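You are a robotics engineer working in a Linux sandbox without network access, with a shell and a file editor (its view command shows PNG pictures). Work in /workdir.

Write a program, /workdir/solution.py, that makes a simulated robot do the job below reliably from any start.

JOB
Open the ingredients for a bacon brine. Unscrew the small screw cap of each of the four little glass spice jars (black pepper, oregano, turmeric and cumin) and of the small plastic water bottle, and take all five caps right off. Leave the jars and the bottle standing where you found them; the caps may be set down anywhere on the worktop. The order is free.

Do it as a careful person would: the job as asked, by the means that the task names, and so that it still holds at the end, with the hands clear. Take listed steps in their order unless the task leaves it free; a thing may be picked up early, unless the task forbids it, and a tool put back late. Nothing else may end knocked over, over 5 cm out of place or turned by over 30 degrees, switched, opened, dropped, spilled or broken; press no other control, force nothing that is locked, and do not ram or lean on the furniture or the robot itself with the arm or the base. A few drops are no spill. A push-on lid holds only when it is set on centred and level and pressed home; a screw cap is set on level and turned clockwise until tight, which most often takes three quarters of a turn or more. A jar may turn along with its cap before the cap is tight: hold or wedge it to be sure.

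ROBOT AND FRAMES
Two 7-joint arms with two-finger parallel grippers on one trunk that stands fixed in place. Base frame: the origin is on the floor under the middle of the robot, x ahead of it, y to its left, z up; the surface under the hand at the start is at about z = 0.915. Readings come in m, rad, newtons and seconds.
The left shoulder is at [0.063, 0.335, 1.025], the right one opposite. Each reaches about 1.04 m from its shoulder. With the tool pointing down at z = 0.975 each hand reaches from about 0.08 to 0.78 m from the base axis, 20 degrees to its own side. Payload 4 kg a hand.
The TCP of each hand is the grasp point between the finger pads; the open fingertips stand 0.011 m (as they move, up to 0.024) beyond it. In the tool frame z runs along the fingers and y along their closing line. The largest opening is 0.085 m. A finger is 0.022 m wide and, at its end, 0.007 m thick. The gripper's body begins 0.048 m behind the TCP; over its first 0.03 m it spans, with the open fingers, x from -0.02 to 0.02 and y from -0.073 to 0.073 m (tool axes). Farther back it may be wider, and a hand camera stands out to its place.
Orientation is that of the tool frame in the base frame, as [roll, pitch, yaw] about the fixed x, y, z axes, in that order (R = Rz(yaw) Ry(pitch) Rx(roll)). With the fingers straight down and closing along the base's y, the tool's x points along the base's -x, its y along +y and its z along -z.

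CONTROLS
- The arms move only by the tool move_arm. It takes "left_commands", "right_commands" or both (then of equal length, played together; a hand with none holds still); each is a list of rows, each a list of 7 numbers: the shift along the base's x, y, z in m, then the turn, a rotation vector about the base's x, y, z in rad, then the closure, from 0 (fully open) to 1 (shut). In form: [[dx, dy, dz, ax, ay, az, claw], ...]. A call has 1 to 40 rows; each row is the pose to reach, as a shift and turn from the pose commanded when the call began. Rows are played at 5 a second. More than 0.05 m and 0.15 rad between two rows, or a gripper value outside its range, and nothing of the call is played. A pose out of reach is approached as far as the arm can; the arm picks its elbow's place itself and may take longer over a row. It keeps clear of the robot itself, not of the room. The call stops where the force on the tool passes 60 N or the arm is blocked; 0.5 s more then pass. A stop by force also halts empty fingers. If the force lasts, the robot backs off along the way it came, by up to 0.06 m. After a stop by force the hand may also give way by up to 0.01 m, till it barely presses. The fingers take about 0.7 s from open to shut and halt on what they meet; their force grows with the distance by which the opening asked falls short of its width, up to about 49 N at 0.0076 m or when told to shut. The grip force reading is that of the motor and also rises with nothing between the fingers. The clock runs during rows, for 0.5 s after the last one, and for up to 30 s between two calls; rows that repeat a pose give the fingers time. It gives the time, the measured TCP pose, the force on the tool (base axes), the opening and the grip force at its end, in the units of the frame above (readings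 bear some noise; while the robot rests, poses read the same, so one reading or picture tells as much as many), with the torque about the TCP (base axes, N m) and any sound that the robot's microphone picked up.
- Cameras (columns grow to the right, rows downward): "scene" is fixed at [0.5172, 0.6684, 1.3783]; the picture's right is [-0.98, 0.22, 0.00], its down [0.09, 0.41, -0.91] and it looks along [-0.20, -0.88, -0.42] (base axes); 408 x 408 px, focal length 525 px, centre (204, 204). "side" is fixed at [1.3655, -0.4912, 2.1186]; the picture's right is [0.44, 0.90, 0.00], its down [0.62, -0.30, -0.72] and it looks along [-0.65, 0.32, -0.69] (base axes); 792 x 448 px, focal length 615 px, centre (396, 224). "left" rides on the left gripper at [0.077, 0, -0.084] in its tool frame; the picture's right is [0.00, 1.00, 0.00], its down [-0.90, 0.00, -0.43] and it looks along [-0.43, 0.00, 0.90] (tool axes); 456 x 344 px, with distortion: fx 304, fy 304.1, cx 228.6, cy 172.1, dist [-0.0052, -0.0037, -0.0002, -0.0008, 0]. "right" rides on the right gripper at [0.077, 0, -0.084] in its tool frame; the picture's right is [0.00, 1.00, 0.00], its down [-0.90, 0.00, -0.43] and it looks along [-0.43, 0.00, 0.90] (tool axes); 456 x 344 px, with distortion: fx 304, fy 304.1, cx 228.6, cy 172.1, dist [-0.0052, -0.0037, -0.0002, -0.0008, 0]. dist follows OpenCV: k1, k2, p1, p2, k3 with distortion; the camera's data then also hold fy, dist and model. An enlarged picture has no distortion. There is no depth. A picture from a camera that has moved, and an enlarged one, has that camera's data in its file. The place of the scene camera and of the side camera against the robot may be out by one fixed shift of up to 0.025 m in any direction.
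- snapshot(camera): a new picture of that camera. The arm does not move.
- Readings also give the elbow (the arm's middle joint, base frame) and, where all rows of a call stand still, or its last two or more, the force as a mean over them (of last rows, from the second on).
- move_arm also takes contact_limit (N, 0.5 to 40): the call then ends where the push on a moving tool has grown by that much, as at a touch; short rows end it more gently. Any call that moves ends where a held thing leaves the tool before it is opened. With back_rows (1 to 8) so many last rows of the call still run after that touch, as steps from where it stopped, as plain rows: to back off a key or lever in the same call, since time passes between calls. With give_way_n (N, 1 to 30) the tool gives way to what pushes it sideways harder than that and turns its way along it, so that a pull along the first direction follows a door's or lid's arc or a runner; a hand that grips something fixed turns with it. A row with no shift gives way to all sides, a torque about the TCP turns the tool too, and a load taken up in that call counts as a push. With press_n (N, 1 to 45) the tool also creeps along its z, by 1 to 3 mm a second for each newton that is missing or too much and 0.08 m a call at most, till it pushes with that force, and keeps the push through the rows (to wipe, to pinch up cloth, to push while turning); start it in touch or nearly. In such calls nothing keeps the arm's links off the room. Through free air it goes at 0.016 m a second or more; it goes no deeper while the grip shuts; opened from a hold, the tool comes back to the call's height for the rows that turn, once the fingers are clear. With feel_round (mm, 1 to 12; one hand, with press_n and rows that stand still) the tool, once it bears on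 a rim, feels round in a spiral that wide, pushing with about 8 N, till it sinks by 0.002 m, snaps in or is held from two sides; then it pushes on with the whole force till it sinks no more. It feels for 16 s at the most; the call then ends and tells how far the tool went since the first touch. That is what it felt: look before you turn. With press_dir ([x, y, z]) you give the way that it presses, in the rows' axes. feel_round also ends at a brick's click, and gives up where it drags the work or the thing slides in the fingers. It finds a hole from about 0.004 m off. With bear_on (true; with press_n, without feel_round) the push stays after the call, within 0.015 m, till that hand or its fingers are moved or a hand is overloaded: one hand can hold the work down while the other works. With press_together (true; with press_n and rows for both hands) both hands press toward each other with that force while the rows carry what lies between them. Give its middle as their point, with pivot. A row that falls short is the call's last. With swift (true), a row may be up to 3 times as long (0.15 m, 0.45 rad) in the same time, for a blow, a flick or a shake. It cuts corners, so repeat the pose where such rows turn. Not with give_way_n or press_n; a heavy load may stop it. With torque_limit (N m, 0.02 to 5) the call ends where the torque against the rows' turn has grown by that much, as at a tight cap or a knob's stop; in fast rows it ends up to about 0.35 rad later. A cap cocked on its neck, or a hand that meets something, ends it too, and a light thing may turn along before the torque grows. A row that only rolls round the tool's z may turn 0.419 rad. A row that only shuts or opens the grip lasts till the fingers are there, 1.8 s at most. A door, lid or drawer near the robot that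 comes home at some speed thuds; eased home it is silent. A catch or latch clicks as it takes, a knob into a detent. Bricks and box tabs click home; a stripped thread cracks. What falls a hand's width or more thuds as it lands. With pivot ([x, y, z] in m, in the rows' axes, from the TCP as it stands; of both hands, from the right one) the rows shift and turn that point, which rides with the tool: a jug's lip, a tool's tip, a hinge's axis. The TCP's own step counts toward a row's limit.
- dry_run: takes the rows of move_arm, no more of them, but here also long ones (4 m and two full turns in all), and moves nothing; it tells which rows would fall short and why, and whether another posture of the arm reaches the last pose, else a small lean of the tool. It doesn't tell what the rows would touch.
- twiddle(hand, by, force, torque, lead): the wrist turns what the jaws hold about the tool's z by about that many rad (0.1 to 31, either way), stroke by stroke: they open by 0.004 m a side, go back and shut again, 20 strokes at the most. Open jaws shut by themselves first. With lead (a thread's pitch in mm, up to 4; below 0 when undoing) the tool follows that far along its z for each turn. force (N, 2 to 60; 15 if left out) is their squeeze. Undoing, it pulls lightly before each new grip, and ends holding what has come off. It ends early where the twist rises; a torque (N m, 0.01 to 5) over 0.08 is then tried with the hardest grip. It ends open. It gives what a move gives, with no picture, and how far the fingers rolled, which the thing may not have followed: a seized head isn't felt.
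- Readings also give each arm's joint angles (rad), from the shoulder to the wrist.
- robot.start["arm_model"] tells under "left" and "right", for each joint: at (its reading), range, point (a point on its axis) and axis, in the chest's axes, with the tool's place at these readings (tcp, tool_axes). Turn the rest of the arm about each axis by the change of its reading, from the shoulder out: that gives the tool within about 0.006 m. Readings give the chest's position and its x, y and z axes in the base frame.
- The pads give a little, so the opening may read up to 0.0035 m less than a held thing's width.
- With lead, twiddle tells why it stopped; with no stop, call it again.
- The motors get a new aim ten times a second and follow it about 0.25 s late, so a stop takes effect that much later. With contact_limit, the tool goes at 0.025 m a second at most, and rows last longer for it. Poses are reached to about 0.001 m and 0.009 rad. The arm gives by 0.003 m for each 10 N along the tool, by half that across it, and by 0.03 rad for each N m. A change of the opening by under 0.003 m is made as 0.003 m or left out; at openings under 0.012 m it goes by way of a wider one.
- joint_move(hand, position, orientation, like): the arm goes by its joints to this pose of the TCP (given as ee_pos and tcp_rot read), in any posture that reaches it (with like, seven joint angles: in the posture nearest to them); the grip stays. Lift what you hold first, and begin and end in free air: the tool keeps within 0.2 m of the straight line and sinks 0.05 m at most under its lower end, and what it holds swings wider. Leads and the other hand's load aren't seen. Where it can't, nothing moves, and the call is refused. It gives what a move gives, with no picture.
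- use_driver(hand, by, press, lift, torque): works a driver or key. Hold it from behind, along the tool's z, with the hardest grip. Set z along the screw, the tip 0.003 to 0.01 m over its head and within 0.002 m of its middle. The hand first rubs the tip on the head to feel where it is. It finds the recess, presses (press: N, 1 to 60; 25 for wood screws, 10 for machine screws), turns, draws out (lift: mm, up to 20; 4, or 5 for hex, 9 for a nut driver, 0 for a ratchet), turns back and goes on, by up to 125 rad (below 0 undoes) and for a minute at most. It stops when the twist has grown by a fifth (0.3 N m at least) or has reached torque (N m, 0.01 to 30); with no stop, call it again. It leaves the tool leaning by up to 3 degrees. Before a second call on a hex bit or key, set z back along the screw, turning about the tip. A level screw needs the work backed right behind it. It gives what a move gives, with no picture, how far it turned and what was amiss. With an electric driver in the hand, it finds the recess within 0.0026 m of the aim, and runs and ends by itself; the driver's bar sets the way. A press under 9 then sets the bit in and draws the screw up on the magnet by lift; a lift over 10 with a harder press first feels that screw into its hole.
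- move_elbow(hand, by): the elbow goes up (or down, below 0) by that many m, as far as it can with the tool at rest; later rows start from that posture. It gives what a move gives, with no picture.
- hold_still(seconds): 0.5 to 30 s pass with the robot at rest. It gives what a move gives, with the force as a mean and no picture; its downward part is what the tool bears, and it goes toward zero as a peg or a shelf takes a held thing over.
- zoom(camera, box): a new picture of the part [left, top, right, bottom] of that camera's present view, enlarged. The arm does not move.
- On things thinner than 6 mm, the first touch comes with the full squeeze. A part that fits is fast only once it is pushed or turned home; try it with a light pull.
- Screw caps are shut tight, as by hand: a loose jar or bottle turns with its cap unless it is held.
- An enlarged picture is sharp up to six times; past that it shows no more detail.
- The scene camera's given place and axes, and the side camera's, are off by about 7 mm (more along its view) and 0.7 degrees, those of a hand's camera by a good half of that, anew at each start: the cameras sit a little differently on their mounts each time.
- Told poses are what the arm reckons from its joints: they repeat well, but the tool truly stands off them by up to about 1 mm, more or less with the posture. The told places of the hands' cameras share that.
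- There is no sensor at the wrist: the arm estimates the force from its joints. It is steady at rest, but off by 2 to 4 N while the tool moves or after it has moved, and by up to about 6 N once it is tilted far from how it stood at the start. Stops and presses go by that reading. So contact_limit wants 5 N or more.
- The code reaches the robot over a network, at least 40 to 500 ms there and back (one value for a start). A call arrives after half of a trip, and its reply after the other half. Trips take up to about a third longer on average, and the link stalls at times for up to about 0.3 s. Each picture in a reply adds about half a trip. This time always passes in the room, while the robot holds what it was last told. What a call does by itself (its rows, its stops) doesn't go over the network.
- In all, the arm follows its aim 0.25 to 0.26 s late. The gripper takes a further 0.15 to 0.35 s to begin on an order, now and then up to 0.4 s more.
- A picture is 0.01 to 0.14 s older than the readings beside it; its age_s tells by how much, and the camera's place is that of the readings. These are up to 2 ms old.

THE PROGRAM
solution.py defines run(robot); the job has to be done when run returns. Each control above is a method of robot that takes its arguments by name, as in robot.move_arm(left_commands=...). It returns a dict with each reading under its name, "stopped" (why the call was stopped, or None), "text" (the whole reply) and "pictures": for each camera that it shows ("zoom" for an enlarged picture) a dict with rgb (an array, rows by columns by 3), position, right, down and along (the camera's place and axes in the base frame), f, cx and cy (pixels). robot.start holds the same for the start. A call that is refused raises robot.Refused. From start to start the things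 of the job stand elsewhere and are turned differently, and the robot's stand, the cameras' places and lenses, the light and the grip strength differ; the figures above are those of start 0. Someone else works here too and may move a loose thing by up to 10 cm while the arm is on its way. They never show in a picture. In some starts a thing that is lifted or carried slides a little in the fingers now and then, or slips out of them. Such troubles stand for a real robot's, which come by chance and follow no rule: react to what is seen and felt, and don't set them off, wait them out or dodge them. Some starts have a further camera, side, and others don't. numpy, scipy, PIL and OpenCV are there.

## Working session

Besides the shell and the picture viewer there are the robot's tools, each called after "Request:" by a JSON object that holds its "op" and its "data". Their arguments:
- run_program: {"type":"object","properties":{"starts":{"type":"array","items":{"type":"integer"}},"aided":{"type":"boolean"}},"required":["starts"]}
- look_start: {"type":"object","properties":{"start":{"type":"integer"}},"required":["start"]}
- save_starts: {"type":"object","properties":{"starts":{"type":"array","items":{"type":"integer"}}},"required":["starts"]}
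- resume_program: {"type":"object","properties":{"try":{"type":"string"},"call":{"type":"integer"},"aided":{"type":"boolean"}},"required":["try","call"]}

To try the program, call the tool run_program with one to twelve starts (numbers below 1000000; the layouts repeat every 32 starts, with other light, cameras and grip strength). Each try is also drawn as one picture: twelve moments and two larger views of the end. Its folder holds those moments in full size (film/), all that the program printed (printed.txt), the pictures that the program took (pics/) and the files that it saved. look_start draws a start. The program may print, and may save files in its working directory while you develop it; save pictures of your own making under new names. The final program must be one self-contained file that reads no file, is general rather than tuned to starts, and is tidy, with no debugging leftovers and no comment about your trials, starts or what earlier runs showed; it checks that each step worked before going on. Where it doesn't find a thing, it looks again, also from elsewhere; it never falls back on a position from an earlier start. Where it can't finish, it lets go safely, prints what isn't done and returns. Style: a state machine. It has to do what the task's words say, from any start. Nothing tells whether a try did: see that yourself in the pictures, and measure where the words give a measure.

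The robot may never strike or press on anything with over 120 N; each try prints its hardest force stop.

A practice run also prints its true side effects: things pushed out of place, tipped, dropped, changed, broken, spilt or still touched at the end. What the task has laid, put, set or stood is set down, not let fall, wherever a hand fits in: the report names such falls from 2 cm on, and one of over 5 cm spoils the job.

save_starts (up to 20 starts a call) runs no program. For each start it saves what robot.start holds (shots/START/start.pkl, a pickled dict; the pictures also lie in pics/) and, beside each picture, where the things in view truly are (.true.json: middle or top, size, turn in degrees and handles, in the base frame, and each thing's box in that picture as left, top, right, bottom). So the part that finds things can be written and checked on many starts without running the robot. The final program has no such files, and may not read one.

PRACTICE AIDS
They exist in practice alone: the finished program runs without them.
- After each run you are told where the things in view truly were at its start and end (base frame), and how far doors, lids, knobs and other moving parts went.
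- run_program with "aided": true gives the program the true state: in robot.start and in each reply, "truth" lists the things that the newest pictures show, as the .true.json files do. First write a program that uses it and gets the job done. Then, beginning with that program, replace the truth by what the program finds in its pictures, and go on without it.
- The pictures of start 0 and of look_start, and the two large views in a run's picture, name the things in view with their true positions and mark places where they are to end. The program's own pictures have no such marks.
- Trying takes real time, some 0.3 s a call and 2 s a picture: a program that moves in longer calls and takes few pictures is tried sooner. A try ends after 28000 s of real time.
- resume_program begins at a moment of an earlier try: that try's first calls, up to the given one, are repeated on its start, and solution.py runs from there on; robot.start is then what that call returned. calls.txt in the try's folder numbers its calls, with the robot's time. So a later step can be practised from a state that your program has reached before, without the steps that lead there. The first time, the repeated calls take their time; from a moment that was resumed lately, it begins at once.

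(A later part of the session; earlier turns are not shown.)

```bash
cd /workdir && wc -l src/* && cat src/p0_head.py src/p6_drive.py
```

```text
   87 src/p0_head.py
   95 src/p1_kin.py
   79 src/p2_model.py
  291 src/p3_see.py
  157 src/p4_plan.py
  150 src/p5_plan2.py
  107 src/p6_drive.py
  458 src/p7_job.py
 1424 total
"""Unscrews the caps of four spice jars and a water bottle and sets them down on the worktop.

One hand holds each container from the side while the other turns its cap from above. The hand
cameras find the caps and the free worktop, and a model of both arms picks grips that clear
everything else. The job runs as a state machine (class Job). Units are m, rad and N.
"""
from dataclasses import dataclass, field
from functools import lru_cache
from heapq import heappop, heappush
from itertools import islice, product

import cv2
import numpy as np
from scipy import ndimage
from scipy.optimize import least_squares
from scipy.spatial import cKDTree
from scipy.spatial.transform import Rotation

HANDS = ("left", "right")
OTHER = {"left": "right", "right": "left"}
SIDE = {"left": 1.0, "right": -1.0}
UP = np.array([0.0, 0.0, 1.0])
TABLE_Z = 0.915
FULL_OPEN = 0.0853
CAMERA_PLACE = np.array([0.077, 0.0, -0.084])
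CAMERA_AXES = Rotation.from_euler("zy", [np.pi / 2, -0.4445]).as_matrix()


@dataclass(frozen=True)
class Grip:
    """How the holding hand takes a container from the side."""
    tilt: float
    camera_below: bool
    height: float
    setback: float


@dataclass(frozen=True)
class Kind:
    """The shape of a container; heights count from the worktop."""
    name: str
    count: int
    colours: tuple
    hue_slack: float
    width: float
    cap_width: float
    cap_foot: float
    cap_top: float
    outline: tuple
    mark: tuple
    grips: tuple


JAR = Kind(name="spice jar", count=4, colours=("yellow", "orange", "green"), hue_slack=0.0,
           width=0.043, cap_width=0.039, cap_foot=0.085, cap_top=0.103,
           outline=((0.022, 0.104),), mark=(0.012, 0.06),
           grips=(Grip(0.30, False, 0.042, 0.003), Grip(0.42, False, 0.036, 0.008), Grip(0.62, True, 0.036, 0.008)))
BOTTLE = Kind(name="water bottle", count=1, colours=("yellow",), hue_slack=6.0,
              width=0.064, cap_width=0.032, cap_foot=0.203, cap_top=0.216,
              outline=((0.032, 0.17), (0.025, 0.19), (0.017, 0.217)), mark=(0.015, 0.2),
              grips=(Grip(0.30, False, 0.085, 0.008), Grip(0.30, False, 0.13, 0.008), Grip(0.52, True, 0.085, 0.008)))
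KINDS = (JAR, BOTTLE)


@dataclass(eq=False)
class Thing:
    """A container or a loose cap, by the point where it stands on the worktop."""
    kind: Kind
    colour: str
    place: np.ndarray
    loose_cap: bool = False
    opened: bool = False
    attempts: int = 0
    home: np.ndarray = None
    name: object = field(default_factory=object)
    track: list = field(default_factory=list)

    def __str__(self):
        name = f"{self.colour} cap" if self.loose_cap else f"{self.colour}-capped {self.kind.name}"
        return f"{name} at {np.round(self.place[:2], 2).tolist()}"

    def cylinders(self):
        outline = self.kind.outline
        if self.loose_cap:
            outline = ((self.kind.cap_width / 2, self.kind.cap_top - self.kind.cap_foot),)
        return [(*self.place[:2], radius, TABLE_Z + height) for radius, height in outline]


# ---------------------------------------------------------------- moving

class Setback(Exception):
    """A step didn't work out."""


class Driver:
    """Moves the arms and keeps the newest readings."""

    def __init__(self, robot):
        self.robot, self.now = robot, robot.start
        self.arms = {hand: Arm(robot.start, hand) for hand in HANDS}
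        self.claw = {hand: 0.0 for hand in HANDS}
        self.aim = {hand: self.pose(hand) for hand in HANDS}

    def pose(self, hand):
        return np.array(self.now[f"{hand}_ee_pos"]), Rotation.from_euler("xyz", self.now[f"{hand}_tcp_rot"]).as_matrix()

    def joints(self, hand):
        return np.array(self.now[f"{hand}_joint angles"])

    def opening(self, hand):
        return float(np.clip(self.now[f"{hand}_gripper_width"], 0.0, FULL_OPEN))

    def solid(self, hand):
        return Solid(arm_body(self.arms[hand], self.joints(hand), self.opening(hand)))

    def rows(self, hand, poses, step):
        start = last = self.aim[hand]
        rows = []
        for pose in poses:
            angle = Rotation.from_matrix(pose[1] @ last[1].T).magnitude()
            count = int(np.ceil(max(np.linalg.norm(pose[0] - last[0]) / step, angle / 0.14, 1)))
            rows += [[*(point - start[0]).tolist(), *Rotation.from_matrix(tool @ start[1].T).as_rotvec().tolist(),
                      self.claw[hand]] for point, tool in blend(last, pose, count)]
            last = pose
        return rows

    def is_at(self, hand, pose, tolerance):
        point, tool = self.pose(hand)
        return (np.linalg.norm(point - pose[0]) < tolerance
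                and Rotation.from_matrix(tool @ pose[1].T).magnitude() < 12 * tolerance)

    def can_follow(self, hand, poses):
        reply = self.robot.dry_run(**{f"{hand}_commands": self.rows(hand, poses, 0.045)[:40]})
        return not any("fall short" in key for key in reply)

    def follow(self, hand, poses, step=0.035, **limits):
        """Sends a hand through poses and tells whether all its rows were played in full."""
        rows = self.rows(hand, poses, step)
        if len(rows) > 40:
            poses = poses if len(poses) > 1 else blend(self.aim[hand], poses[0], 2)
            return all(self.follow(hand, part, step, **limits)
                       for part in (poses[:len(poses) // 2], poses[len(poses) // 2:]))
        self.now = self.robot.move_arm(**{f"{hand}_commands": rows}, **limits)
        played = not (self.now["stopped"] or any("out of reach" in key for key in self.now))
        self.aim[hand] = poses[-1] if played else self.pose(hand)
        return played

    def move(self, hand, poses, step=0.035, loaded=False):
        """Takes a hand through poses. Under load it may stand a little off; free, that is made up for."""
        played = self.follow(hand, poses, step)
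        if played and not loaded and not self.is_at(hand, poses[-1], 0.0025):
            self.aim[hand] = self.pose(hand)
            played = self.follow(hand, poses[-1:], step)
        if not (played and self.is_at(hand, poses[-1], 0.008 if loaded else 0.004)):
            raise Setback(f"the {hand} hand didn't get where it was sent ({self.now['stopped'] or 'out of reach'})")

    def creep(self, hand, pose):
        """Moves slowly and stops at a touch. A stop that doesn't recur was only the force estimate's drift."""
        for _ in range(3):
            before = self.pose(hand)[0]
            if self.follow(hand, [pose], 0.005, contact_limit=8.0) or self.is_at(hand, (before, pose[1]), 0.004):
                break
        return self.is_at(hand, pose, 0.003)

    def swing(self, hand, posture):
        """Goes by the joints to a posture; False if the robot finds no way there."""
        point, tool = (part[0] for part in self.arms[hand].forward(posture)[:2])
        try:
            self.now = self.robot.joint_move(hand=hand, position=point.tolist(), like=posture.tolist(),
                                             orientation=Rotation.from_matrix(tool).as_euler("xyz").tolist())
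        except self.robot.Refused:
            return False
        self.aim[hand] = point, tool
        if self.now["stopped"] or not self.is_at(hand, (point, tool), 0.01):
            self.aim[hand] = self.pose(hand)
            raise Setback(f"the {hand} arm was held up ({self.now['stopped']})")
        return True

    def set_opening(self, hand, opening):
        """Opens or shuts the fingers; 0 grips with full force."""
        self.claw[hand] = float(np.clip(1 - opening / FULL_OPEN, 0, 1))
        for _ in range(3):
            self.now = self.robot.move_arm(**{f"{hand}_commands": [[0.0] * 6 + [self.claw[hand]]]})
            if abs(self.opening(hand) - opening) < 0.004 or (opening == 0 and self.now[f"{hand}_gripper_force"] > 15):
                return
        raise Setback(f"the {hand} fingers didn't follow")

    def holds(self, hand, width, tolerance=0.005):
        return abs(self.opening(hand) - width) < tolerance and self.now[f"{hand}_gripper_force"] > 10

    def picture(self, hand):
        self.now = self.robot.hold_still(seconds=0.5)
        return self.robot.snapshot(camera=hand)["pictures"][hand]
```

```bash
cd /workdir && cat src/p7_job.py
```

```text
# ---------------------------------------------------------------- the job

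# Views for the left hand, mirrored for the right one: the eye, its target and the picture's down.
SURVEY_VIEWS = (((0.35, 0.19, 1.42), (0.52, 0.28, 0.95), (0.0, 1.0, 0.0)),
                ((0.43, 0.34, 1.49), (0.52, 0.33, 0.95), (-1.0, 0.0, 0.0)),
                ((0.36, 0.30, 1.42), (0.52, 0.08, 0.95), (-0.3, -1.0, 0.0)))
SEARCH_VIEWS = (((0.52, 0.22, 1.42), (0.56, 0.02, 0.95), (-1.0, -0.6, 0.0)),
                ((0.54, 0.36, 1.43), (0.64, 0.38, 0.95), (-1.0, 0.0, 0.0)),
                ((0.33, 0.40, 1.45), (0.38, 0.36, 0.95), (-1.0, 0.5, 0.0)))
FREEING_TURN = 5.2
MOST_TURN = 20.0
THREAD_RISE = 0.004
TEST_PULL = 0.005
MOST_ATTEMPTS = 6


class Job:
    """The state machine. Each state is a method that returns the next state, or None at the end."""

    def __init__(self, robot):
        self.robot, self.driver = robot, Driver(robot)
        self.arms = self.driver.arms
        self.calibration = Calibration()
        self.worktop = Worktop([])
        self.things, self.unseen, self.barred = [], [], set()
        self.thing = self.plan = self.roll = None
        self.way_out = {hand: None for hand in HANDS}
        self.surveys = self.setbacks = 0
        self.checked = False

    def run(self):
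        state = self.survey
        while state:
            try:
                state = state()
            except (Setback, self.robot.Refused) as trouble:
                print(f"{state.__name__}: {trouble}")
                self.setbacks += 1
                state = self.finish if self.setbacks > 25 or state == self.recover else self.recover

    # -- states

    def survey(self):
        """Finds the containers, the caps and the bare worktop, from more sides if something is missing."""
        shots = []
        for views in (SURVEY_VIEWS, SEARCH_VIEWS):
            shots += self.look_round(views)
            self.take_stock(shots)
            if not self.missing():
                break
        if not self.surveys:
            self.worktop = Worktop(shots)
        self.surveys += 1
        self.checked = True
        return self.choose

    def choose(self):
        """Picks the next container, the most crowded first, and plans how to open it."""
        for thing in self.containers():
            if thing.home is not None and thing.attempts < MOST_ATTEMPTS + 3 and (
                    thing.opened or thing.attempts >= MOST_ATTEMPTS):
                self.thing = thing
                return self.put_back
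        waiting = [thing for thing in self.containers() if not thing.opened and thing.attempts < MOST_ATTEMPTS]
        if not waiting:
            return self.finish if self.checked else self.survey
        self.thing = min(waiting, key=lambda thing: (thing.home is None, thing.attempts, self.elbow_room(thing)))
        self.plan = next((plan for plan in plan_openings(self.arms, self.worktop, self.things, self.thing)
                          if plan.key not in self.barred), None)
        if self.plan and (self.plan.score >= FAIR_SCORE or self.thing.home is not None):
            return self.approach
        return self.make_room

    def make_room(self):
        """Shifts a hemmed-in container a little, to where both hands get at it."""
        thing = self.thing
        spot = plan_work_place(self.arms, self.worktop, self.things, thing)
        if spot is None:
            if self.plan:
                return self.approach
            thing.attempts += 1
            raise Setback(f"no way found to get at the {thing}")
        self.shift(thing, spot)
        return self.choose

    def put_back(self):
        """Returns a shifted container to where it stood."""
        self.thing.attempts += 1
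        self.shift(self.thing, self.thing.home)
        self.thing.home = None
        return self.choose

    def approach(self):
        """Brings the holder down beside the container while the other hand watches that nothing has moved."""
        plan, driver = self.plan, self.driver
        holder, kind = plan.holder, plan.thing.kind
        plan.thing.attempts += 1
        self.checked = False
        postures = self.arms[holder].inverse(plan.hold_poses())[0][:, plan.branch]
        self.barred.add(plan.key)
        driver.set_opening(holder, hold_opening(kind))
        self.go(holder, postures[0])
        self.watch_from(plan.turner, plan.thing, [Solid(arm_body(self.arms[holder], posture, hold_opening(kind)))
                                                  for posture in postures[:3]])
        if not driver.can_follow(holder, plan.hold_poses()[1:]):
            raise Setback("the holder can't get down to the container")
        self.barred.remove(plan.key)
        self.confirm()
        self.way_out[holder] = hold_opening(kind), plan.hold_poses()[:1]
        driver.move(holder, plan.hold_poses()[1:2])
        self.confirm()
        if not driver.creep(holder, plan.hold_poses()[2]):
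            raise Setback("the holder met something on its way down")
        self.confirm()
        return self.hold

    def hold(self):
        plan, driver = self.plan, self.driver
        poses = plan.hold_poses()
        self.way_out[plan.holder] = hold_opening(plan.thing.kind), poses[2::-1]
        driver.move(plan.holder, poses[3:], 0.008)
        driver.set_opening(plan.holder, 0.0)
        if not driver.holds(plan.holder, plan.thing.kind.width - 0.002):
            raise Setback("the container isn't between the holder's fingers")
        return self.centre

    def centre(self):
        """Sets the turner's open fingers round the cap, after a look from both ends of its stroke."""
        plan, driver = self.plan, self.driver
        self.barred.add(plan.key)
        self.come_over(plan.turner, plan.thing, plan.cap_pose(plan.stroke[1], LOOK_RISE))
        self.look_closely(plan.turner, plan.thing, True)
        driver.move(plan.turner, self.arc(plan.stroke[1], plan.stroke[0], LOOK_RISE, LOOK_RISE))
        self.look_closely(plan.turner, plan.thing, False)
        self.roll = plan.stroke[0]
        driver.move(plan.turner, [plan.cap_pose(self.roll, 0.024)])
        if not driver.creep(plan.turner, plan.cap_pose(self.roll)):
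            raise Setback("the turner met something on its way down")
        driver.move(plan.turner, [plan.cap_pose(self.roll)])
        return self.unscrew

    def unscrew(self):
        """Turns the cap anticlockwise, stroke by stroke, until a light pull lifts it."""
        plan, driver = self.plan, self.driver
        hand, kind, (first, last) = plan.turner, plan.thing.kind, plan.stroke
        turned = rise = 0.0
        while turned < MOST_TURN:
            driver.set_opening(hand, 0.0)
            if not (driver.holds(hand, kind.cap_width) and driver.holds(plan.holder, kind.width - 0.002)):
                raise Setback("a hand has lost its grip")
            turned += last - first
            start_rise, rise = rise, THREAD_RISE * min(1.0, turned / (1.5 * np.pi))
            driver.move(hand, self.arc(first, last, start_rise, rise), loaded=True)
            self.roll = last
            if turned >= FREEING_TURN and self.comes_off(rise):
                return self.set_down
            driver.set_opening(hand, kind.cap_width + CAP_SLACK)
            driver.move(hand, self.arc(last, first, rise, rise), loaded=True)
            self.roll = first
        raise Setback("the cap doesn't come off")

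    def set_down(self):
        """Lifts the cap clear and sets it down on a bare spot."""
        plan, driver = self.plan, self.driver
        hand, thing = plan.turner, plan.thing
        width, lifted = thing.kind.cap_width, plan.cap_pose(self.roll, CARRY_RISE)
        ways = plan_set_down(self.arms, self.worktop, self.things, plan, self.roll, driver.solid(plan.holder))
        way = next((way for way in islice(ways, 8) if driver.can_follow(hand, [lifted, *way[:2]])), None)
        if way is None:
            raise Setback("no spot for the cap")
        over, down, spot = way
        thing.opened, thing.track = True, []
        try:
            self.carry(hand, width, [lifted], 0.008)
            self.carry(hand, width, [over], 0.025)
            self.way_out[hand] = width + CAP_SLACK, [over, cruise_over(self.arms[hand], over)]
            self.carry(hand, width, [(down[0] + 0.016 * UP, down[1])], 0.02)
        finally:
            self.land(hand, width, down[0][2] - 0.002)
        if driver.pose(hand)[0][2] > down[0][2] + 0.015:
            raise Setback("the cap didn't get down to the worktop")
        cap = Thing(thing.kind, thing.colour, spot, loose_cap=True)
        self.things.append(cap)
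        driver.set_opening(hand, width + CAP_SLACK)
        driver.move(hand, [over], 0.02)
        self.look_closely(hand, cap, True)
        return self.let_go

    def let_go(self):
        self.clear_hands()
        print(f"opened the {self.thing}")
        return self.choose

    def recover(self):
        """Clears the hands, to look afresh."""
        self.clear_hands()
        return self.survey

    def finish(self):
        """Leaves the hands clear and tells what isn't done."""
        try:
            self.clear_hands()
        except (Setback, self.robot.Refused) as trouble:
            print(f"the hands aren't clear: {trouble}")
        undone = [f"the {thing} is still shut" for thing in self.containers() if not thing.opened]
        undone += [f"the {thing} isn't back in its place" for thing in self.containers() if thing.home is not None]
        undone += self.missing()
        print("Not done: " + "; ".join(undone) if undone else "All five caps are off and lie on the worktop.")

    # -- what is known

    def containers(self):
        return [thing for thing in self.things if not thing.loose_cap]

    def missing(self):
        """What ought to be on the worktop but hasn't been seen."""
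        gaps = [f"the {thing} isn't seen any more" for thing in self.unseen]
        for kind in KINDS:
            containers = [thing for thing in self.containers() if thing.kind is kind]
            caps = sum(thing.loose_cap for thing in self.things if thing.kind is kind)
            gaps += [f"a {kind.name} isn't found"] * (kind.count - len(containers))
            gaps += [f"a {kind.name}'s cap isn't found"] * (sum(thing.opened for thing in containers) - caps)
        return gaps

    def elbow_room(self, thing):
        return min([np.linalg.norm(thing.place - other.place) for other in self.containers() if other is not thing],
                   default=1.0)

    def room(self, without=None):
        return Room(self.worktop, [thing for thing in self.things if thing is not without])

    def take_stock(self, shots):
        """Matches the things in some pictures with the known ones. Those not seen still count as obstacles."""
        found = self.find_things(shots)
        new, lost = list(found), list(self.things)
        for tolerance, known in product((0.025, 0.15), self.things):
            alike = matching(new, known, 0.025 if known.opened else tolerance)
            if alike and known in lost:
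                alike[0].attempts, alike[0].home, alike[0].name = known.attempts, known.home, known.name
                new.remove(alike[0])
                lost.remove(known)
        self.things, self.unseen = found + lost, []
        for thing in lost:
            place = find_open_container(shots, self.worktop, self.things, thing) if thing.opened else None
            if place is None:
                self.unseen.append(thing)
            else:
                thing.place = place

    # -- looking

    def shoot(self, hand):
        shot = Shot(hand, self.driver.picture(hand), self.driver.opening(hand))
        shot.correct(self.calibration.errors[hand])
        return shot

    def look_round(self, views):
        shots = []
        for hand in HANDS:
            self.rest(OTHER[hand])
            self.driver.set_opening(hand, FULL_OPEN)
            mirror = np.array([1.0, SIDE[hand], 1.0])
            postures = self.arms[hand].inverse([view_pose(*(np.array(view) * mirror)) for view in views])[0][:, 0]
            away = np.linalg.norm(postures[[0, -1]] - self.driver.joints(hand), axis=1)
            for posture in postures if away[0] < away[1] else postures[::-1]:
                self.go(hand, posture)
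                shots.append(self.shoot(hand))
            self.rest(hand)
        return shots

    def find_things(self, shots):
        """The caps in some pictures; a first, rough round serves to calibrate the cameras."""
        if not self.calibration.tracks:
            self.calibration.refine(gather([seen for shot in shots for seen in sight_caps(shot)], 0.028))
            self.calibration.tracks = []
        for shot in shots:
            shot.correct(self.calibration.errors[shot.hand])
        found = gather([seen for shot in shots for seen in sight_caps(shot)], 0.009)
        self.calibration.refine(found)
        return found

    def confirm(self):
        for hand in HANDS:
            self.confirm_from(hand)

    def confirm_from(self, hand):
        """Checks that the things in a hand's view are where they were, and that there are no other caps."""
        shot = self.shoot(hand)
        sightings, clear, solids = sight_caps(shot), shot.unhidden(), [self.driver.solid(OTHER[hand])]
        explained = {seen.patch for thing in self.things for seen in matching(sightings, thing, 0.012)}
        for thing in self.things:
            z = TABLE_Z + thing.kind.mark[1] if thing.opened else cap_height(thing.kind, thing.loose_cap)
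            middle = np.append(thing.place[:2], z)
            pixels = inside(cap_outline(shot, thing.kind, middle)[0])
            visible = shot.sample(clear, pixels) > 0.99
            if thing in self.unseen or visible.mean() < 0.3 or not in_sight(shot.eye, middle, solids, self.room(thing)):
                continue
            if thing.opened:
                gone = marked_share([shot], thing.kind, spots_about(thing.place, 0.006)).max() < 0.4
            else:
                near = matching(sightings, thing, 0.006)
                thing.track += [seen for seen in near[:1] if seen.merit > 0.7]
                tint = shot.sample(shot.tint(thing.colour, thing.kind.hue_slack), pixels[visible])
                gone = not near and np.mean(tint > 0.7) < 0.7
            if gone:
                raise Setback(f"the {thing} has moved")
        if any(seen.patch not in explained and self.is_sure(seen) for seen in sightings):
            raise Setback("something has been moved")
        self.calibration.refine(self.things)

    def is_sure(self, seen):
        """Whether one sighting alone shows a cap: a good fit, from near and from above, on the bare worktop."""
        way = seen.eye - seen.place - (cap_height(seen.kind, seen.loose_cap) - TABLE_Z) * UP
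        return (seen.merit > 0.8 and np.linalg.norm(way) < 0.5 and unit(way)[2] > 0.6
                and self.worktop.to_rim(seen.place[None])[0] > 0)

    def look_closely(self, hand, thing, afresh):
        """Measures where the cap under a hand is; afresh, earlier sightings no longer count."""
        for _ in range(2):
            near = matching(sight_caps(self.shoot(hand)), thing, 0.012)
            if near:
                if afresh:
                    thing.track = []
                thing.track.append(max(near, key=lambda seen: seen.merit))
                self.calibration.refine(self.things)
                return
        raise Setback(f"the {thing} isn't under the hand")

    # -- steps shared by the states

    def reach(self, hand, posture):
        """Takes an arm through free air to a posture, round the other arm; False if it finds no way."""
        driver, arm = self.driver, self.arms[hand]
        obstacles, barred = [self.room(), driver.solid(OTHER[hand])], []
        if np.abs(driver.joints(hand) - posture).max() < 0.03:
            return True
        for _ in range(10):
            route = plan_route(arm, driver.joints(hand), posture, rest_posture(arm, hand), driver.opening(hand),
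                               obstacles, barred)
            if route is None:
                break
            if not driver.swing(hand, route[0]):
                barred.append(route[0])
            elif len(route) == 1:
                return True
            else:
                barred = []
        return False

    def rest(self, hand):
        return self.way_out[hand] is None and self.reach(hand, rest_posture(self.arms[hand], hand))

    def go(self, hand, posture):
        """Takes an arm to a posture; if the other arm is in the way, that one gives way first."""
        if not (self.reach(hand, posture) or (self.rest(OTHER[hand]) and self.reach(hand, posture))):
            raise Setback(f"no clear way for the {hand} arm")

    def watch_from(self, hand, thing, solids):
        """Takes a hand to where it sees a container's cap past the solids, or else out of the way."""
        target = thing.place + (cap_height(thing.kind, False) - TABLE_Z) * UP
        views = plan_views(self.arms[hand], self.driver.joints(hand), target, solids, self.room(thing))
        self.driver.set_opening(hand, FULL_OPEN)
        if not (any(self.reach(hand, posture) for posture in islice(views, 4)) or self.rest(hand)):
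            raise Setback(f"the {hand} arm can't get out of the way")

    def come_over(self, hand, thing, pose):
        """Takes a hand, opened for the cap, to a pose over a container."""
        cruising, opening = cruise_over(self.arms[hand], pose), thing.kind.cap_width + CAP_SLACK + 0.004
        self.driver.set_opening(hand, opening)
        self.go(hand, self.arms[hand].inverse([cruising])[0][0, 0])
        self.way_out[hand] = opening, [None, cruising]
        self.driver.move(hand, [pose])

    def arc(self, start, end, start_rise, end_rise):
        """The turner's poses on a turn about the cap's upright axis."""
        shares = np.linspace(0, 1, int(np.ceil(abs(end - start) / 0.139)) + 1)[1:]
        return [self.plan.cap_pose(start + (end - start) * share, start_rise + (end_rise - start_rise) * share)
                for share in shares]

    def comes_off(self, rise):
        """Pulls lightly: a free cap follows all the way, one on its thread holds the hand back."""
        driver, hand = self.driver, self.plan.turner
        before = driver.pose(hand)[0][2]
        driver.follow(hand, [self.plan.cap_pose(self.roll, rise + TEST_PULL)] * 2, 0.003)
        if driver.pose(hand)[0][2] - before > 0.65 * TEST_PULL and driver.holds(hand, self.plan.thing.kind.cap_width):
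            return True
        driver.move(hand, [self.plan.cap_pose(self.roll, rise)], 0.003, loaded=True)
        return False

    def carry(self, hand, width, poses, step):
        """Takes a load through poses. If the grip has eased, the fingers get time to close on it again."""
        arrived = self.driver.follow(hand, poses, step)
        if not self.driver.holds(hand, width, 0.008):
            self.driver.set_opening(hand, 0.0)
        if not self.driver.holds(hand, width, 0.008):
            raise Setback(f"the load has slipped out of the {hand} hand")
        if not arrived:
            self.driver.move(hand, poses[-1:], step, loaded=True)

    def land(self, hand, width, z):
        """Lowers a hand that has a load to the height z, or until it touches, so that nothing is let fall."""
        if self.driver.holds(hand, width, 0.008):
            point, tool = self.driver.aim[hand]
            self.driver.creep(hand, (np.append(point[:2], z), tool))

    def shift(self, thing, goal):
        """Takes a container by its top and moves it, just clear of the worktop."""
        driver, kind = self.driver, thing.kind
        way = plan_carry(self.arms, self.worktop, self.things, thing, goal)
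        if way is None:
            raise Setback(f"no way to shift the {thing}")
        hand, roll, lean = way
        self.checked = False
        self.go(OTHER[hand], rest_posture(self.arms[OTHER[hand]], OTHER[hand]))
        self.come_over(hand, thing, cap_pose(kind, thing.place, roll, lean, LOOK_RISE))
        if not thing.opened:
            self.look_closely(hand, thing, False)
        driver.move(hand, [cap_pose(kind, thing.place, roll, lean, 0.024)])
        if not driver.creep(hand, cap_pose(kind, thing.place, roll, lean)):
            raise Setback("the hand met something on its way down")
        driver.set_opening(hand, 0.0)
        width = driver.opening(hand)
        if not driver.holds(hand, kind.cap_width - 0.003, 0.007):
            raise Setback("the container isn't between the fingers")
        start, offset = thing.place, driver.pose(hand)[0] - thing.place
        thing.home, thing.track = start if thing.home is None else thing.home, []
        try:
            self.carry(hand, width, [cap_pose(kind, place, roll, lean, 0.003) for place in (start, goal)], 0.005)
            driver.follow(hand, [cap_pose(kind, goal, roll, lean)], 0.002)
        finally:
            thing.place = np.append((driver.pose(hand)[0] - offset)[:2], TABLE_Z)
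            over = cap_pose(kind, thing.place, roll, lean, LOOK_RISE)
            self.way_out[hand] = self.way_out[hand][0], [over, cruise_over(self.arms[hand], over)]
        self.withdraw(hand)

    def clear_hands(self):
        """Takes the hands out the way they came; the turner goes first, and right out of the holder's way."""
        turner = self.plan.turner if self.plan else HANDS[0]
        self.withdraw(turner)
        self.rest(turner)
        self.withdraw(OTHER[turner])

    def withdraw(self, hand):
        """Opens a hand that is down among the things and takes it out; None in its way out means straight up."""
        if self.way_out[hand] is None:
            return
        opening, poses = self.way_out[hand]
        self.driver.set_opening(hand, opening)
        point, tool = self.driver.pose(hand)
        self.driver.follow(hand, [pose or (point + 0.03 * UP, tool) for pose in poses], 0.02)
        if self.driver.pose(hand)[0][2] < poses[-1][0][2] - 0.03:
            raise Setback(f"the {hand} hand can't get clear")
        self.way_out[hand] = None


def run(robot):
    Job(robot).run()
```

```bash
cd /workdir && grep -n "" runs/012_start323/log.txt | sed -n '315,365p' | cut -c1-260; cat dev/log.py; cat dev/sum.sh
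```

```text
315:    #359 706s move_ l n1 [0.3799, 0.1993, 1.2099] F [-0.8, 0.3, 1.9] Mz 0.07 w 0.0627 0.1 q [-0.45, 0.14, 0.0, 1.78, 2.13, -1.81, -1.06] EXTRA ['head pan, tilt: [-0.138, 0.785]'] 
316:    #360 712s joint l n0 [0.4925, 0.0567, 1.5418] F [-3.9, 1.1, 1.3] Mz 0.29 w 0.0627 0.1 q [0.09, 0.29, -0.01, 1.58, 0.83, -1.65, -0.25] EXTRA ['head pan, tilt: [-0.138, 0.785]'] 
317:    #361 720s joint l n0 [0.5369, -0.1293, 1.21] F [0.7, 0.4, -1.5] Mz -0.12 w 0.0627 0.0 q [1.21, 0.6, -0.02, 1.2, -1.82, -1.35, 1.4] EXTRA ['head pan, tilt: [-0.138, 0.785]'] 
318:    #362 722s move_ r n1 [0.4197, -0.42, 1.3599] F [-2.5, -1.7, -1.5] Mz 0.2 w 0.0851 0.1 q [-0.75, -0.27, 0.01, 1.41, -0.64, 1.41, 0.8] EXTRA ['head pan, tilt: [-0.138, 0.785]'] 
319:    #363 726s joint r n0 [0.599, -0.2558, 1.2685] F [-2.9, -1.4, -0.4] Mz -0.17 w 0.0851 0.0 q [-0.22, 0.52, -0.02, 0.63, -0.65, 1.86, 0.38] EXTRA ['head pan, tilt: [-0.138, 0.785]'] 
320:    #369 730s move_ l n5 [0.537, -0.129, 1.0582] F [-1.4, 2.7, -0.4] Mz -0.37 w 0.0627 0.1 q [1.22, 0.75, -0.0, 1.44, -1.72, -1.26, 1.0] EXTRA ['head pan, tilt: [-0.138, 0.785]'] 
321:    #374 738s move_ l n21 [0.5367, -0.1291, 0.9567] F [-0.2, 3.9, -0.5] Mz -0.51 w 0.0627 0.0 q [1.23, 0.91, 0.01, 1.5, -1.65, -1.23, 0.77] EXTRA ['head pan, tilt: [-0.138, 0.785]'] 
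322:> hold t=740 call 378
323:    #379 742s move_ l n3 [0.5583, -0.1252, 0.9566] F [0.5, 3.5, 0.1] Mz -0.44 w 0.0627 0.1 q [1.2, 0.92, 0.04, 1.48, -1.64, -1.18, 0.78] EXTRA ['head pan, tilt: [-0.138, 0.785]'] 
324:    #380 744s move_ l n1 [0.5586, -0.1249, 0.9571] F [-0.3, 3.2, 0.3] Mz -0.43 w 0.041 51.8 q [1.2, 0.92, 0.04, 1.48, -1.64, -1.18, 0.78] EXTRA ['head pan, tilt: [-0.138, 0.785]'] 
325:> centre t=744 call 380
326:    #381 745s move_ r n1 [0.5987, -0.2563, 1.2687] F [-2.9, -1.2, 0.6] Mz -0.21 w 0.0551 0.0 q [-0.22, 0.52, -0.02, 0.63, -0.65, 1.85, 0.38] EXTRA ['head pan, tilt: [-0.138, 0.785]'] 
327:    #382 747s joint r n0 [0.5613, -0.1248, 1.2102] F [-3.0, 0.3, -2.2] Mz 0.2 w 0.0551 0.0 q [0.39, 0.55, 0.01, 0.58, -0.0, 1.89, 0.49] EXTRA ['head pan, tilt: [-0.138, 0.785]'] 
328:    #383 749s move_ r n5 [0.5616, -0.1245, 1.0643] F [-0.2, -0.3, -2.0] Mz 0.26 w 0.0551 0.1 q [0.39, 0.57, -0.0, 1.01, 0.0, 1.56, 0.48] EXTRA ['head pan, tilt: [-0.138, 0.785]'] 
329:    #386 753s move_ r n11 [0.5606, -0.1241, 1.0642] F [-0.7, 1.2, -0.9] Mz 0.18 w 0.0551 0.0 q [0.52, 0.57, 0.28, 1.03, -0.16, 1.56, -0.81] EXTRA ['head pan, tilt: [-0.138, 0.785]'] 
330:    #389 755s move_ r n1 [0.5598, -0.123, 1.0481] F [-2.0, 0.9, -0.2] Mz 0.1 w 0.0551 0.0 q [0.53, 0.57, 0.28, 1.08, -0.15, 1.51, -0.81] EXTRA ['head pan, tilt: [-0.138, 0.785]'] 
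331:    #390 757s move_ r n5 [0.5599, -0.1238, 1.0231] F [-0.4, 0.5, 2.3] Mz 0.16 w 0.0551 0.0 q [0.53, 0.58, 0.27, 1.14, -0.15, 1.44, -0.8] EXTRA ['head pan, tilt: [-0.138, 0.785]'] 
332:    #391 758s move_ r n1 [0.56, -0.1239, 1.0236] F [-0.4, 0.5, 2.2] Mz 0.16 w 0.0551 0.1 q [0.53, 0.58, 0.27, 1.14, -0.15, 1.44, -0.8] EXTRA ['head pan, tilt: [-0.138, 0.785]'] 
333:   centred [ 0.5599 -0.1236] [([0.561, -0.124, 1.009], 84.0)]
334:> unscrew t=758 call 391
335:    #392 759s move_ r n1 [0.5599, -0.1239, 1.0237] F [-0.7, 0.4, 2.2] Mz 0.17 w 0.0391 52.6 q [0.53, 0.58, 0.28, 1.14, -0.15, 1.44, -0.8] EXTRA ['head pan, tilt: [-0.138, 0.785]'] 
336:    #393 762s move_ r n11 [0.5603, -0.1246, 1.0245] F [-1.3, -1.0, -1.8] Mz 0.16 w 0.0391 52.9 q [0.36, 0.58, -0.05, 1.13, 0.03, 1.44, 0.47] EXTRA ['head pan, tilt: [-0.138, 0.785]'] 
337:    #394 763s move_ r n1 [0.5601, -0.1232, 1.0247] F [-1.4, 0.9, -1.0] Mz 0.15 w 0.0509 0.1 q [0.36, 0.58, -0.05, 1.13, 0.03, 1.44, 0.46] EXTRA ['head pan, tilt: [-0.138, 0.785]'] 
338:    #395 766s move_ r n11 [0.5599, -0.1235, 1.0252] F [-1.7, 0.1, -1.5] Mz 0.17 w 0.0509 0.0 q [0.52, 0.58, 0.26, 1.13, -0.14, 1.44, -0.82] EXTRA ['head pan, tilt: [-0.138, 0.785]'] 
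339:    #396 768s move_ r n1 [0.5598, -0.1235, 1.0247] F [-0.2, 2.3, -0.4] Mz 0.18 w 0.0391 51.4 q [0.52, 0.58, 0.26, 1.13, -0.14, 1.44, -0.82] EXTRA ['head pan, tilt: [-0.138, 0.785]'] 
340:    #397 771s move_ r n11 [0.5607, -0.1244, 1.0258] F [-2.4, -3.4, -2.3] Mz 0.22 w 0.0391 51.9 q [0.37, 0.58, -0.04, 1.13, 0.02, 1.44, 0.47] EXTRA ['head pan, tilt: [-0.138, 0.785]'] 
341:    #398 772s move_ r n1 [0.5595, -0.1233, 1.0258] F [0.0, 0.5, -1.1] Mz 0.14 w 0.0509 0.2 q [0.37, 0.58, -0.04, 1.13, 0.02, 1.44, 0.47] EXTRA ['head pan, tilt: [-0.138, 0.785]'] 
342:    #399 774s move_ r n11 [0.5596, -0.1234, 1.0264] F [-1.7, -0.4, -0.5] Mz 0.11 w 0.0509 0.0 q [0.53, 0.58, 0.26, 1.13, -0.14, 1.45, -0.81] EXTRA ['head pan, tilt: [-0.138, 0.785]'] 
343:    #400 776s move_ r n1 [0.5597, -0.1237, 1.0267] F [-1.6, -0.4, 1.9] Mz 0.08 w 0.0388 52.2 q [0.53, 0.58, 0.26, 1.13, -0.14, 1.45, -0.81] EXTRA ['head pan, tilt: [-0.138, 0.785]'] 
344:    #401 779s move_ r n11 [0.56, -0.1248, 1.0277] F [-1.6, -1.3, 0.7] Mz 0.1 w 0.0388 52.1 q [0.36, 0.58, -0.06, 1.12, 0.04, 1.44, 0.46] EXTRA ['head pan, tilt: [-0.138, 0.785]'] 
345:    #402 781s move_ r n1 [0.5604, -0.1236, 1.0277] F [-1.3, 0.9, 0.9] Mz 0.1 w 0.0509 0.1 q [0.36, 0.58, -0.06, 1.12, 0.04, 1.44, 0.46] EXTRA ['head pan, tilt: [-0.138, 0.785]'] 
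346:    #403 783s move_ r n11 [0.5593, -0.1233, 1.0274] F [-1.8, 1.5, -1.7] Mz 0.12 w 0.0509 0.0 q [0.53, 0.58, 0.28, 1.14, -0.15, 1.45, -0.8] EXTRA ['head pan, tilt: [-0.138, 0.785]'] 
347:    #404 785s move_ r n1 [0.5595, -0.1236, 1.0274] F [-2.2, 1.5, -0.9] Mz 0.17 w 0.0388 51.9 q [0.53, 0.58, 0.28, 1.13, -0.15, 1.45, -0.8] EXTRA ['head pan, tilt: [-0.138, 0.785]'] 
348:    #405 788s move_ r n11 [0.5602, -0.1246, 1.0278] F [-2.1, -2.6, -0.2] Mz 0.08 w 0.0388 51.7 q [0.36, 0.58, -0.04, 1.12, 0.03, 1.44, 0.46] EXTRA ['head pan, tilt: [-0.138, 0.785]'] 
349:    #406 789s move_ r n3 [0.5598, -0.1242, 1.0326] F [-3.5, -2.0, -2.7] Mz 0.14 w 0.0388 52.3 q [0.37, 0.58, -0.04, 1.11, 0.03, 1.46, 0.46] EXTRA ['head pan, tilt: [-0.138, 0.785]'] 
350:> set_down t=789 call 406
351:    #408 791s move_ r n3 [0.5592, -0.1232, 1.056] F [-1.8, -0.1, -2.7] Mz -0.04 w 0.0388 51.8 q [0.37, 0.57, -0.04, 1.05, 0.03, 1.52, 0.46] EXTRA ['head pan, tilt: [-0.138, 0.785]'] 
352:    #409 792s move_ r n4 [0.5771, -0.0254, 1.0553] F [-1.2, 0.3, 0.4] Mz 0.1 w 0.0388 52.5 q [0.52, 0.76, -0.04, 0.71, 0.03, 1.68, 0.32] EXTRA ['head pan, tilt: [-0.138, 0.785]'] 
353:    #410 794s move_ r n6 [0.5771, -0.0246, 0.955] F [-3.7, 2.0, 0.0] Mz 0.03 w 0.0388 52.2 q [0.51, 0.77, -0.05, 1.0, 0.04, 1.37, 0.32] EXTRA ['head pan, tilt: [-0.138, 0.785]'] 
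354:    #411 795s move_ r n4 [0.5773, -0.0247, 0.9392] F [-2.3, -0.4, 3.7] Mz 0.12 w 0.0388 51.9 q [0.51, 0.78, -0.05, 1.03, 0.04, 1.33, 0.32] EXTRA ['head pan, tilt: [-0.138, 0.785]'] 
355:    #412 796s move_ r n1 [0.5771, -0.0246, 0.9371] F [-2.2, 0.9, -0.5] Mz 0.18 w 0.0505 0.0 q [0.51, 0.78, -0.05, 1.04, 0.04, 1.32, 0.32] EXTRA ['head pan, tilt: [-0.138, 0.785]'] 
356:    #413 798s move_ r n6 [0.5766, -0.0247, 1.0557] F [-1.3, 0.8, -1.4] Mz 0.01 w 0.0505 0.1 q [0.51, 0.75, -0.05, 0.72, 0.04, 1.67, 0.32] EXTRA ['head pan, tilt: [-0.138, 0.785]'] 
357:> let_go t=799 call 415
358:    #416 800s move_ r n1 [0.5767, -0.0247, 1.0556] F [-1.6, 0.4, -0.6] Mz -0.02 w 0.0505 0.0 q [0.51, 0.75, -0.05, 0.71, 0.04, 1.68, 0.32] EXTRA ['head pan, tilt: [-0.138, 0.785]'] 
359:    #417 803s move_ r n9 [0.5773, -0.0247, 1.2097] F [-3.6, 0.4, -2.5] Mz 0.03 w 0.0505 0.1 q [0.52, 0.64, -0.06, 0.44, 0.04, 1.83, 0.33] EXTRA ['head pan, tilt: [-0.138, 0.785]'] 
360:    #418 807s joint r n0 [0.4203, -0.4199, 1.3605] F [-2.7, 0.4, -2.6] Mz 0.01 w 0.0509 0.1 q [-0.75, -0.26, 0.01, 1.4, -0.64, 1.41, 0.81] EXTRA ['head pan, tilt: [-0.138, 0.785]'] 
361:    #419 808s move_ l n1 [0.5586, -0.125, 0.9571] F [0.6, 3.5, -0.7] Mz -0.52 w 0.0635 0.0 q [1.2, 0.92, 0.04, 1.48, -1.64, -1.18, 0.78] EXTRA ['head pan, tilt: [-0.138, 0.785]'] 
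362:    #420 812s move_ l n16 [0.5368, -0.129, 1.2104] F [0.8, 2.0, -0.7] Mz -0.24 w 0.0635 0.1 q [1.2, 0.6, -0.04, 1.2, -1.81, -1.36, 1.4] EXTRA ['head pan, tilt: [-0.138, 0.785]'] 
363:opened the yellow-capped spice jar at [0.56, -0.12]
364:> choose t=812 call 420
365:> survey t=812 call 420


# ======== development logging (not part of the final program)
import pickle, time, traceback
np.set_printoptions(precision=4, suppress=True, linewidth=200)
LOG = []
import builtins
TEXT = []
def print(*a):
    line = ' '.join(str(x) for x in a); TEXT.append(line)
    if not line.startswith((' ', '>', 'opened')): builtins.print(line[:200])
class Spy:
    def __init__(s, robot):
        s.r = robot; s.start = robot.start; s.Refused = robot.Refused; s.truth = robot.start.get('truth'); s.t = 0; s.n = 0; s.state = ''
    def note(s, truth):
        for t in truth or []:
            if t['name'] not in ('spice jar', 'water bottle'): continue
            c = np.array(t['centre']); seen = s.__dict__.setdefault('seen', [])
            if not any(np.linalg.norm(c - p) < 0.004 for p in seen):
                seen.append(c); print('  TRUTH at #%d' % s.n, t['name'], c, t.get('yaw'))
    def __getattr__(s, name):
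        f = getattr(s.r, name)
        def g(**k):
            s.n += 1
            try: o = f(**k)
            except s.Refused as e:
                print('  #%d REFUSED' % s.n, name, str(e)[:300], {a: b for a, b in k.items() if 'commands' not in a}); raise
            s.t = o.get('time_s', s.t)
            ex = [l for l in o['text'].split('\n') if not l.startswith(('time_s', 'left_', 'right_', 'chest', 'left joints allow', 'right joints allow'))]
            if name == 'snapshot':
                s.note(o.get('truth')); s.truth = o.get('truth'); h = k['camera']; p = dict(o['pictures'][h])
                p['rgb'] = cv2.imencode('.png', p['rgb'])[1]
                LOG.append((s.n, s.state, h, p, s.last[h + '_gripper_width'], s.truth))
            elif name == 'dry_run':
                if 'short' in o['text']: print('  #%d dry' % s.n, o['text'][:300])
            else:
                s.last = o
                if name != 'hold_still':
                    h = k.get('hand') or ('left' if 'left_commands' in k else 'right')
                    print('    #%d %.0fs %s %s n%d' % (s.n, s.t, name[:5], h[0], len(k.get(h + '_commands', []))), o[h + '_ee_pos'], 'F', o[h + '_wrist_force'], 'Mz', o[h + '_moment'][2], 'w', o[h + '_gripper_width'], o[h + '_gripper_force'], 'q', np.round(o[h + '_joint angles'], 2).tolist(), ('EXTRA ' + str(ex)[:400]) if ex else '', o['stopped'] or '')
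            return o
        return g
def run(robot):
    spy = Spy(robot); job = Job(spy)
    for nm in 'survey choose make_room put_back approach hold centre unscrew set_down let_go recover finish'.split():
        def wrap(f, nm=nm):
            def g():
                spy.state = nm; t0 = time.process_time(); print('> %s t=%.0f call %d' % (nm, spy.t, spy.n))
                r = f()
                if nm == 'survey':
                    for t in job.things: print('   found', t.kind.name, t.colour, t.place[:2], 'loose' * t.loose_cap, 'open' * t.opened, len(t.track))
                    print('   cal', job.calibration.errors)
                if nm == 'choose' and job.plan and r.__name__ in ('approach', 'make_room'):
                    p = job.plan; print('   plan', p.thing, p.holder, p.grip, 'az %.0f b%d lean %.2f stroke %s score %.2f' % (np.degrees(p.approach), p.branch, p.lean, np.degrees(p.stroke), p.score))
                if nm == 'centre': print('   centred', job.thing.place[:2], [(t['centre'], t['yaw']) for t in spy.truth or [] if t['name'] == 'lid' and np.linalg.norm(t['centre'][:2] - job.thing.place[:2]) < 0.03])
                if time.process_time() - t0 > 5: print('   cpu %.1f' % (time.process_time() - t0))
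                return r
            g.__name__ = nm
            return g
        setattr(job, nm, wrap(getattr(job, nm)))
    if spy.truth is not None: fake_moves(job, robot)
    try: job.run()
    finally: pickle.dump(LOG, open('log.pkl', 'wb')); open('log.txt', 'w').write('\n'.join(TEXT) + '\n')

def fake_moves(job, robot):
    """Aided runs only: displace what the program believes, as if someone had moved the thing."""
    rng = np.random.default_rng(int(robot.start['pictures']['left']['rgb'].sum()))
    when = {int(rng.integers(0, 2)): 'target', int(rng.integers(2, 5)): str(rng.choice(['open', 'open', 'target', 'cap']))}
    choose, confirm, skip = job.choose, job.confirm, [0]
    def new_choose():
        what = when.pop(sum(t.opened for t in job.things), None)
        shut = [t for t in job.containers() if not t.opened]
        if what and shut and all(t.home is None for t in job.things):
            target = min(shut, key=lambda t: (t.attempts, job.elbow_room(t)))
            pool = [t for t in job.things if (t.opened if what == 'open' else t.loose_cap)]
            t = target if what == 'target' else min(pool, key=lambda t: np.linalg.norm(t.place - target.place))
            for _ in range(200):
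                d = rng.uniform(0.015, 0.1) * heading(rng.uniform(0, 7)); p = t.place + d
                if job.worktop.to_rim(p[None])[0] > 0.05 and all(np.linalg.norm(p - o.place) > 0.075 for o in job.things if o is not t): break
            skip[0] = int(rng.choice([0, 1, 1]))
            print('FAKE', what, t, 'by', d[:2].round(3), 'skip', skip[0]); t.place = p; t.track = []
        return choose()
    def new_confirm():
        if skip[0]: skip[0] -= 1
        else: confirm()
    new_choose.__name__ = 'choose'
    job.choose, job.confirm = new_choose, new_confirm
#!/bin/bash
for d in "$@"; do echo "=== $d"; grep -v '^    #\|^   found\|^   cal\|^> \(hold\|centre\|unscrew\|set_down\|let_go\|choose\|approach\|recover\)\|^opened' $d/log.txt | sed 's/Grip(tilt=/G(/; s/camera_below=//; s/height=//; s/setback=//; s/spice jar with the //' | cut -c1-200; grep '^    #' $d/log.txt | grep -i 'EXTRA\|contact\|force\|block\|touch' | cut -c1-420; done
```

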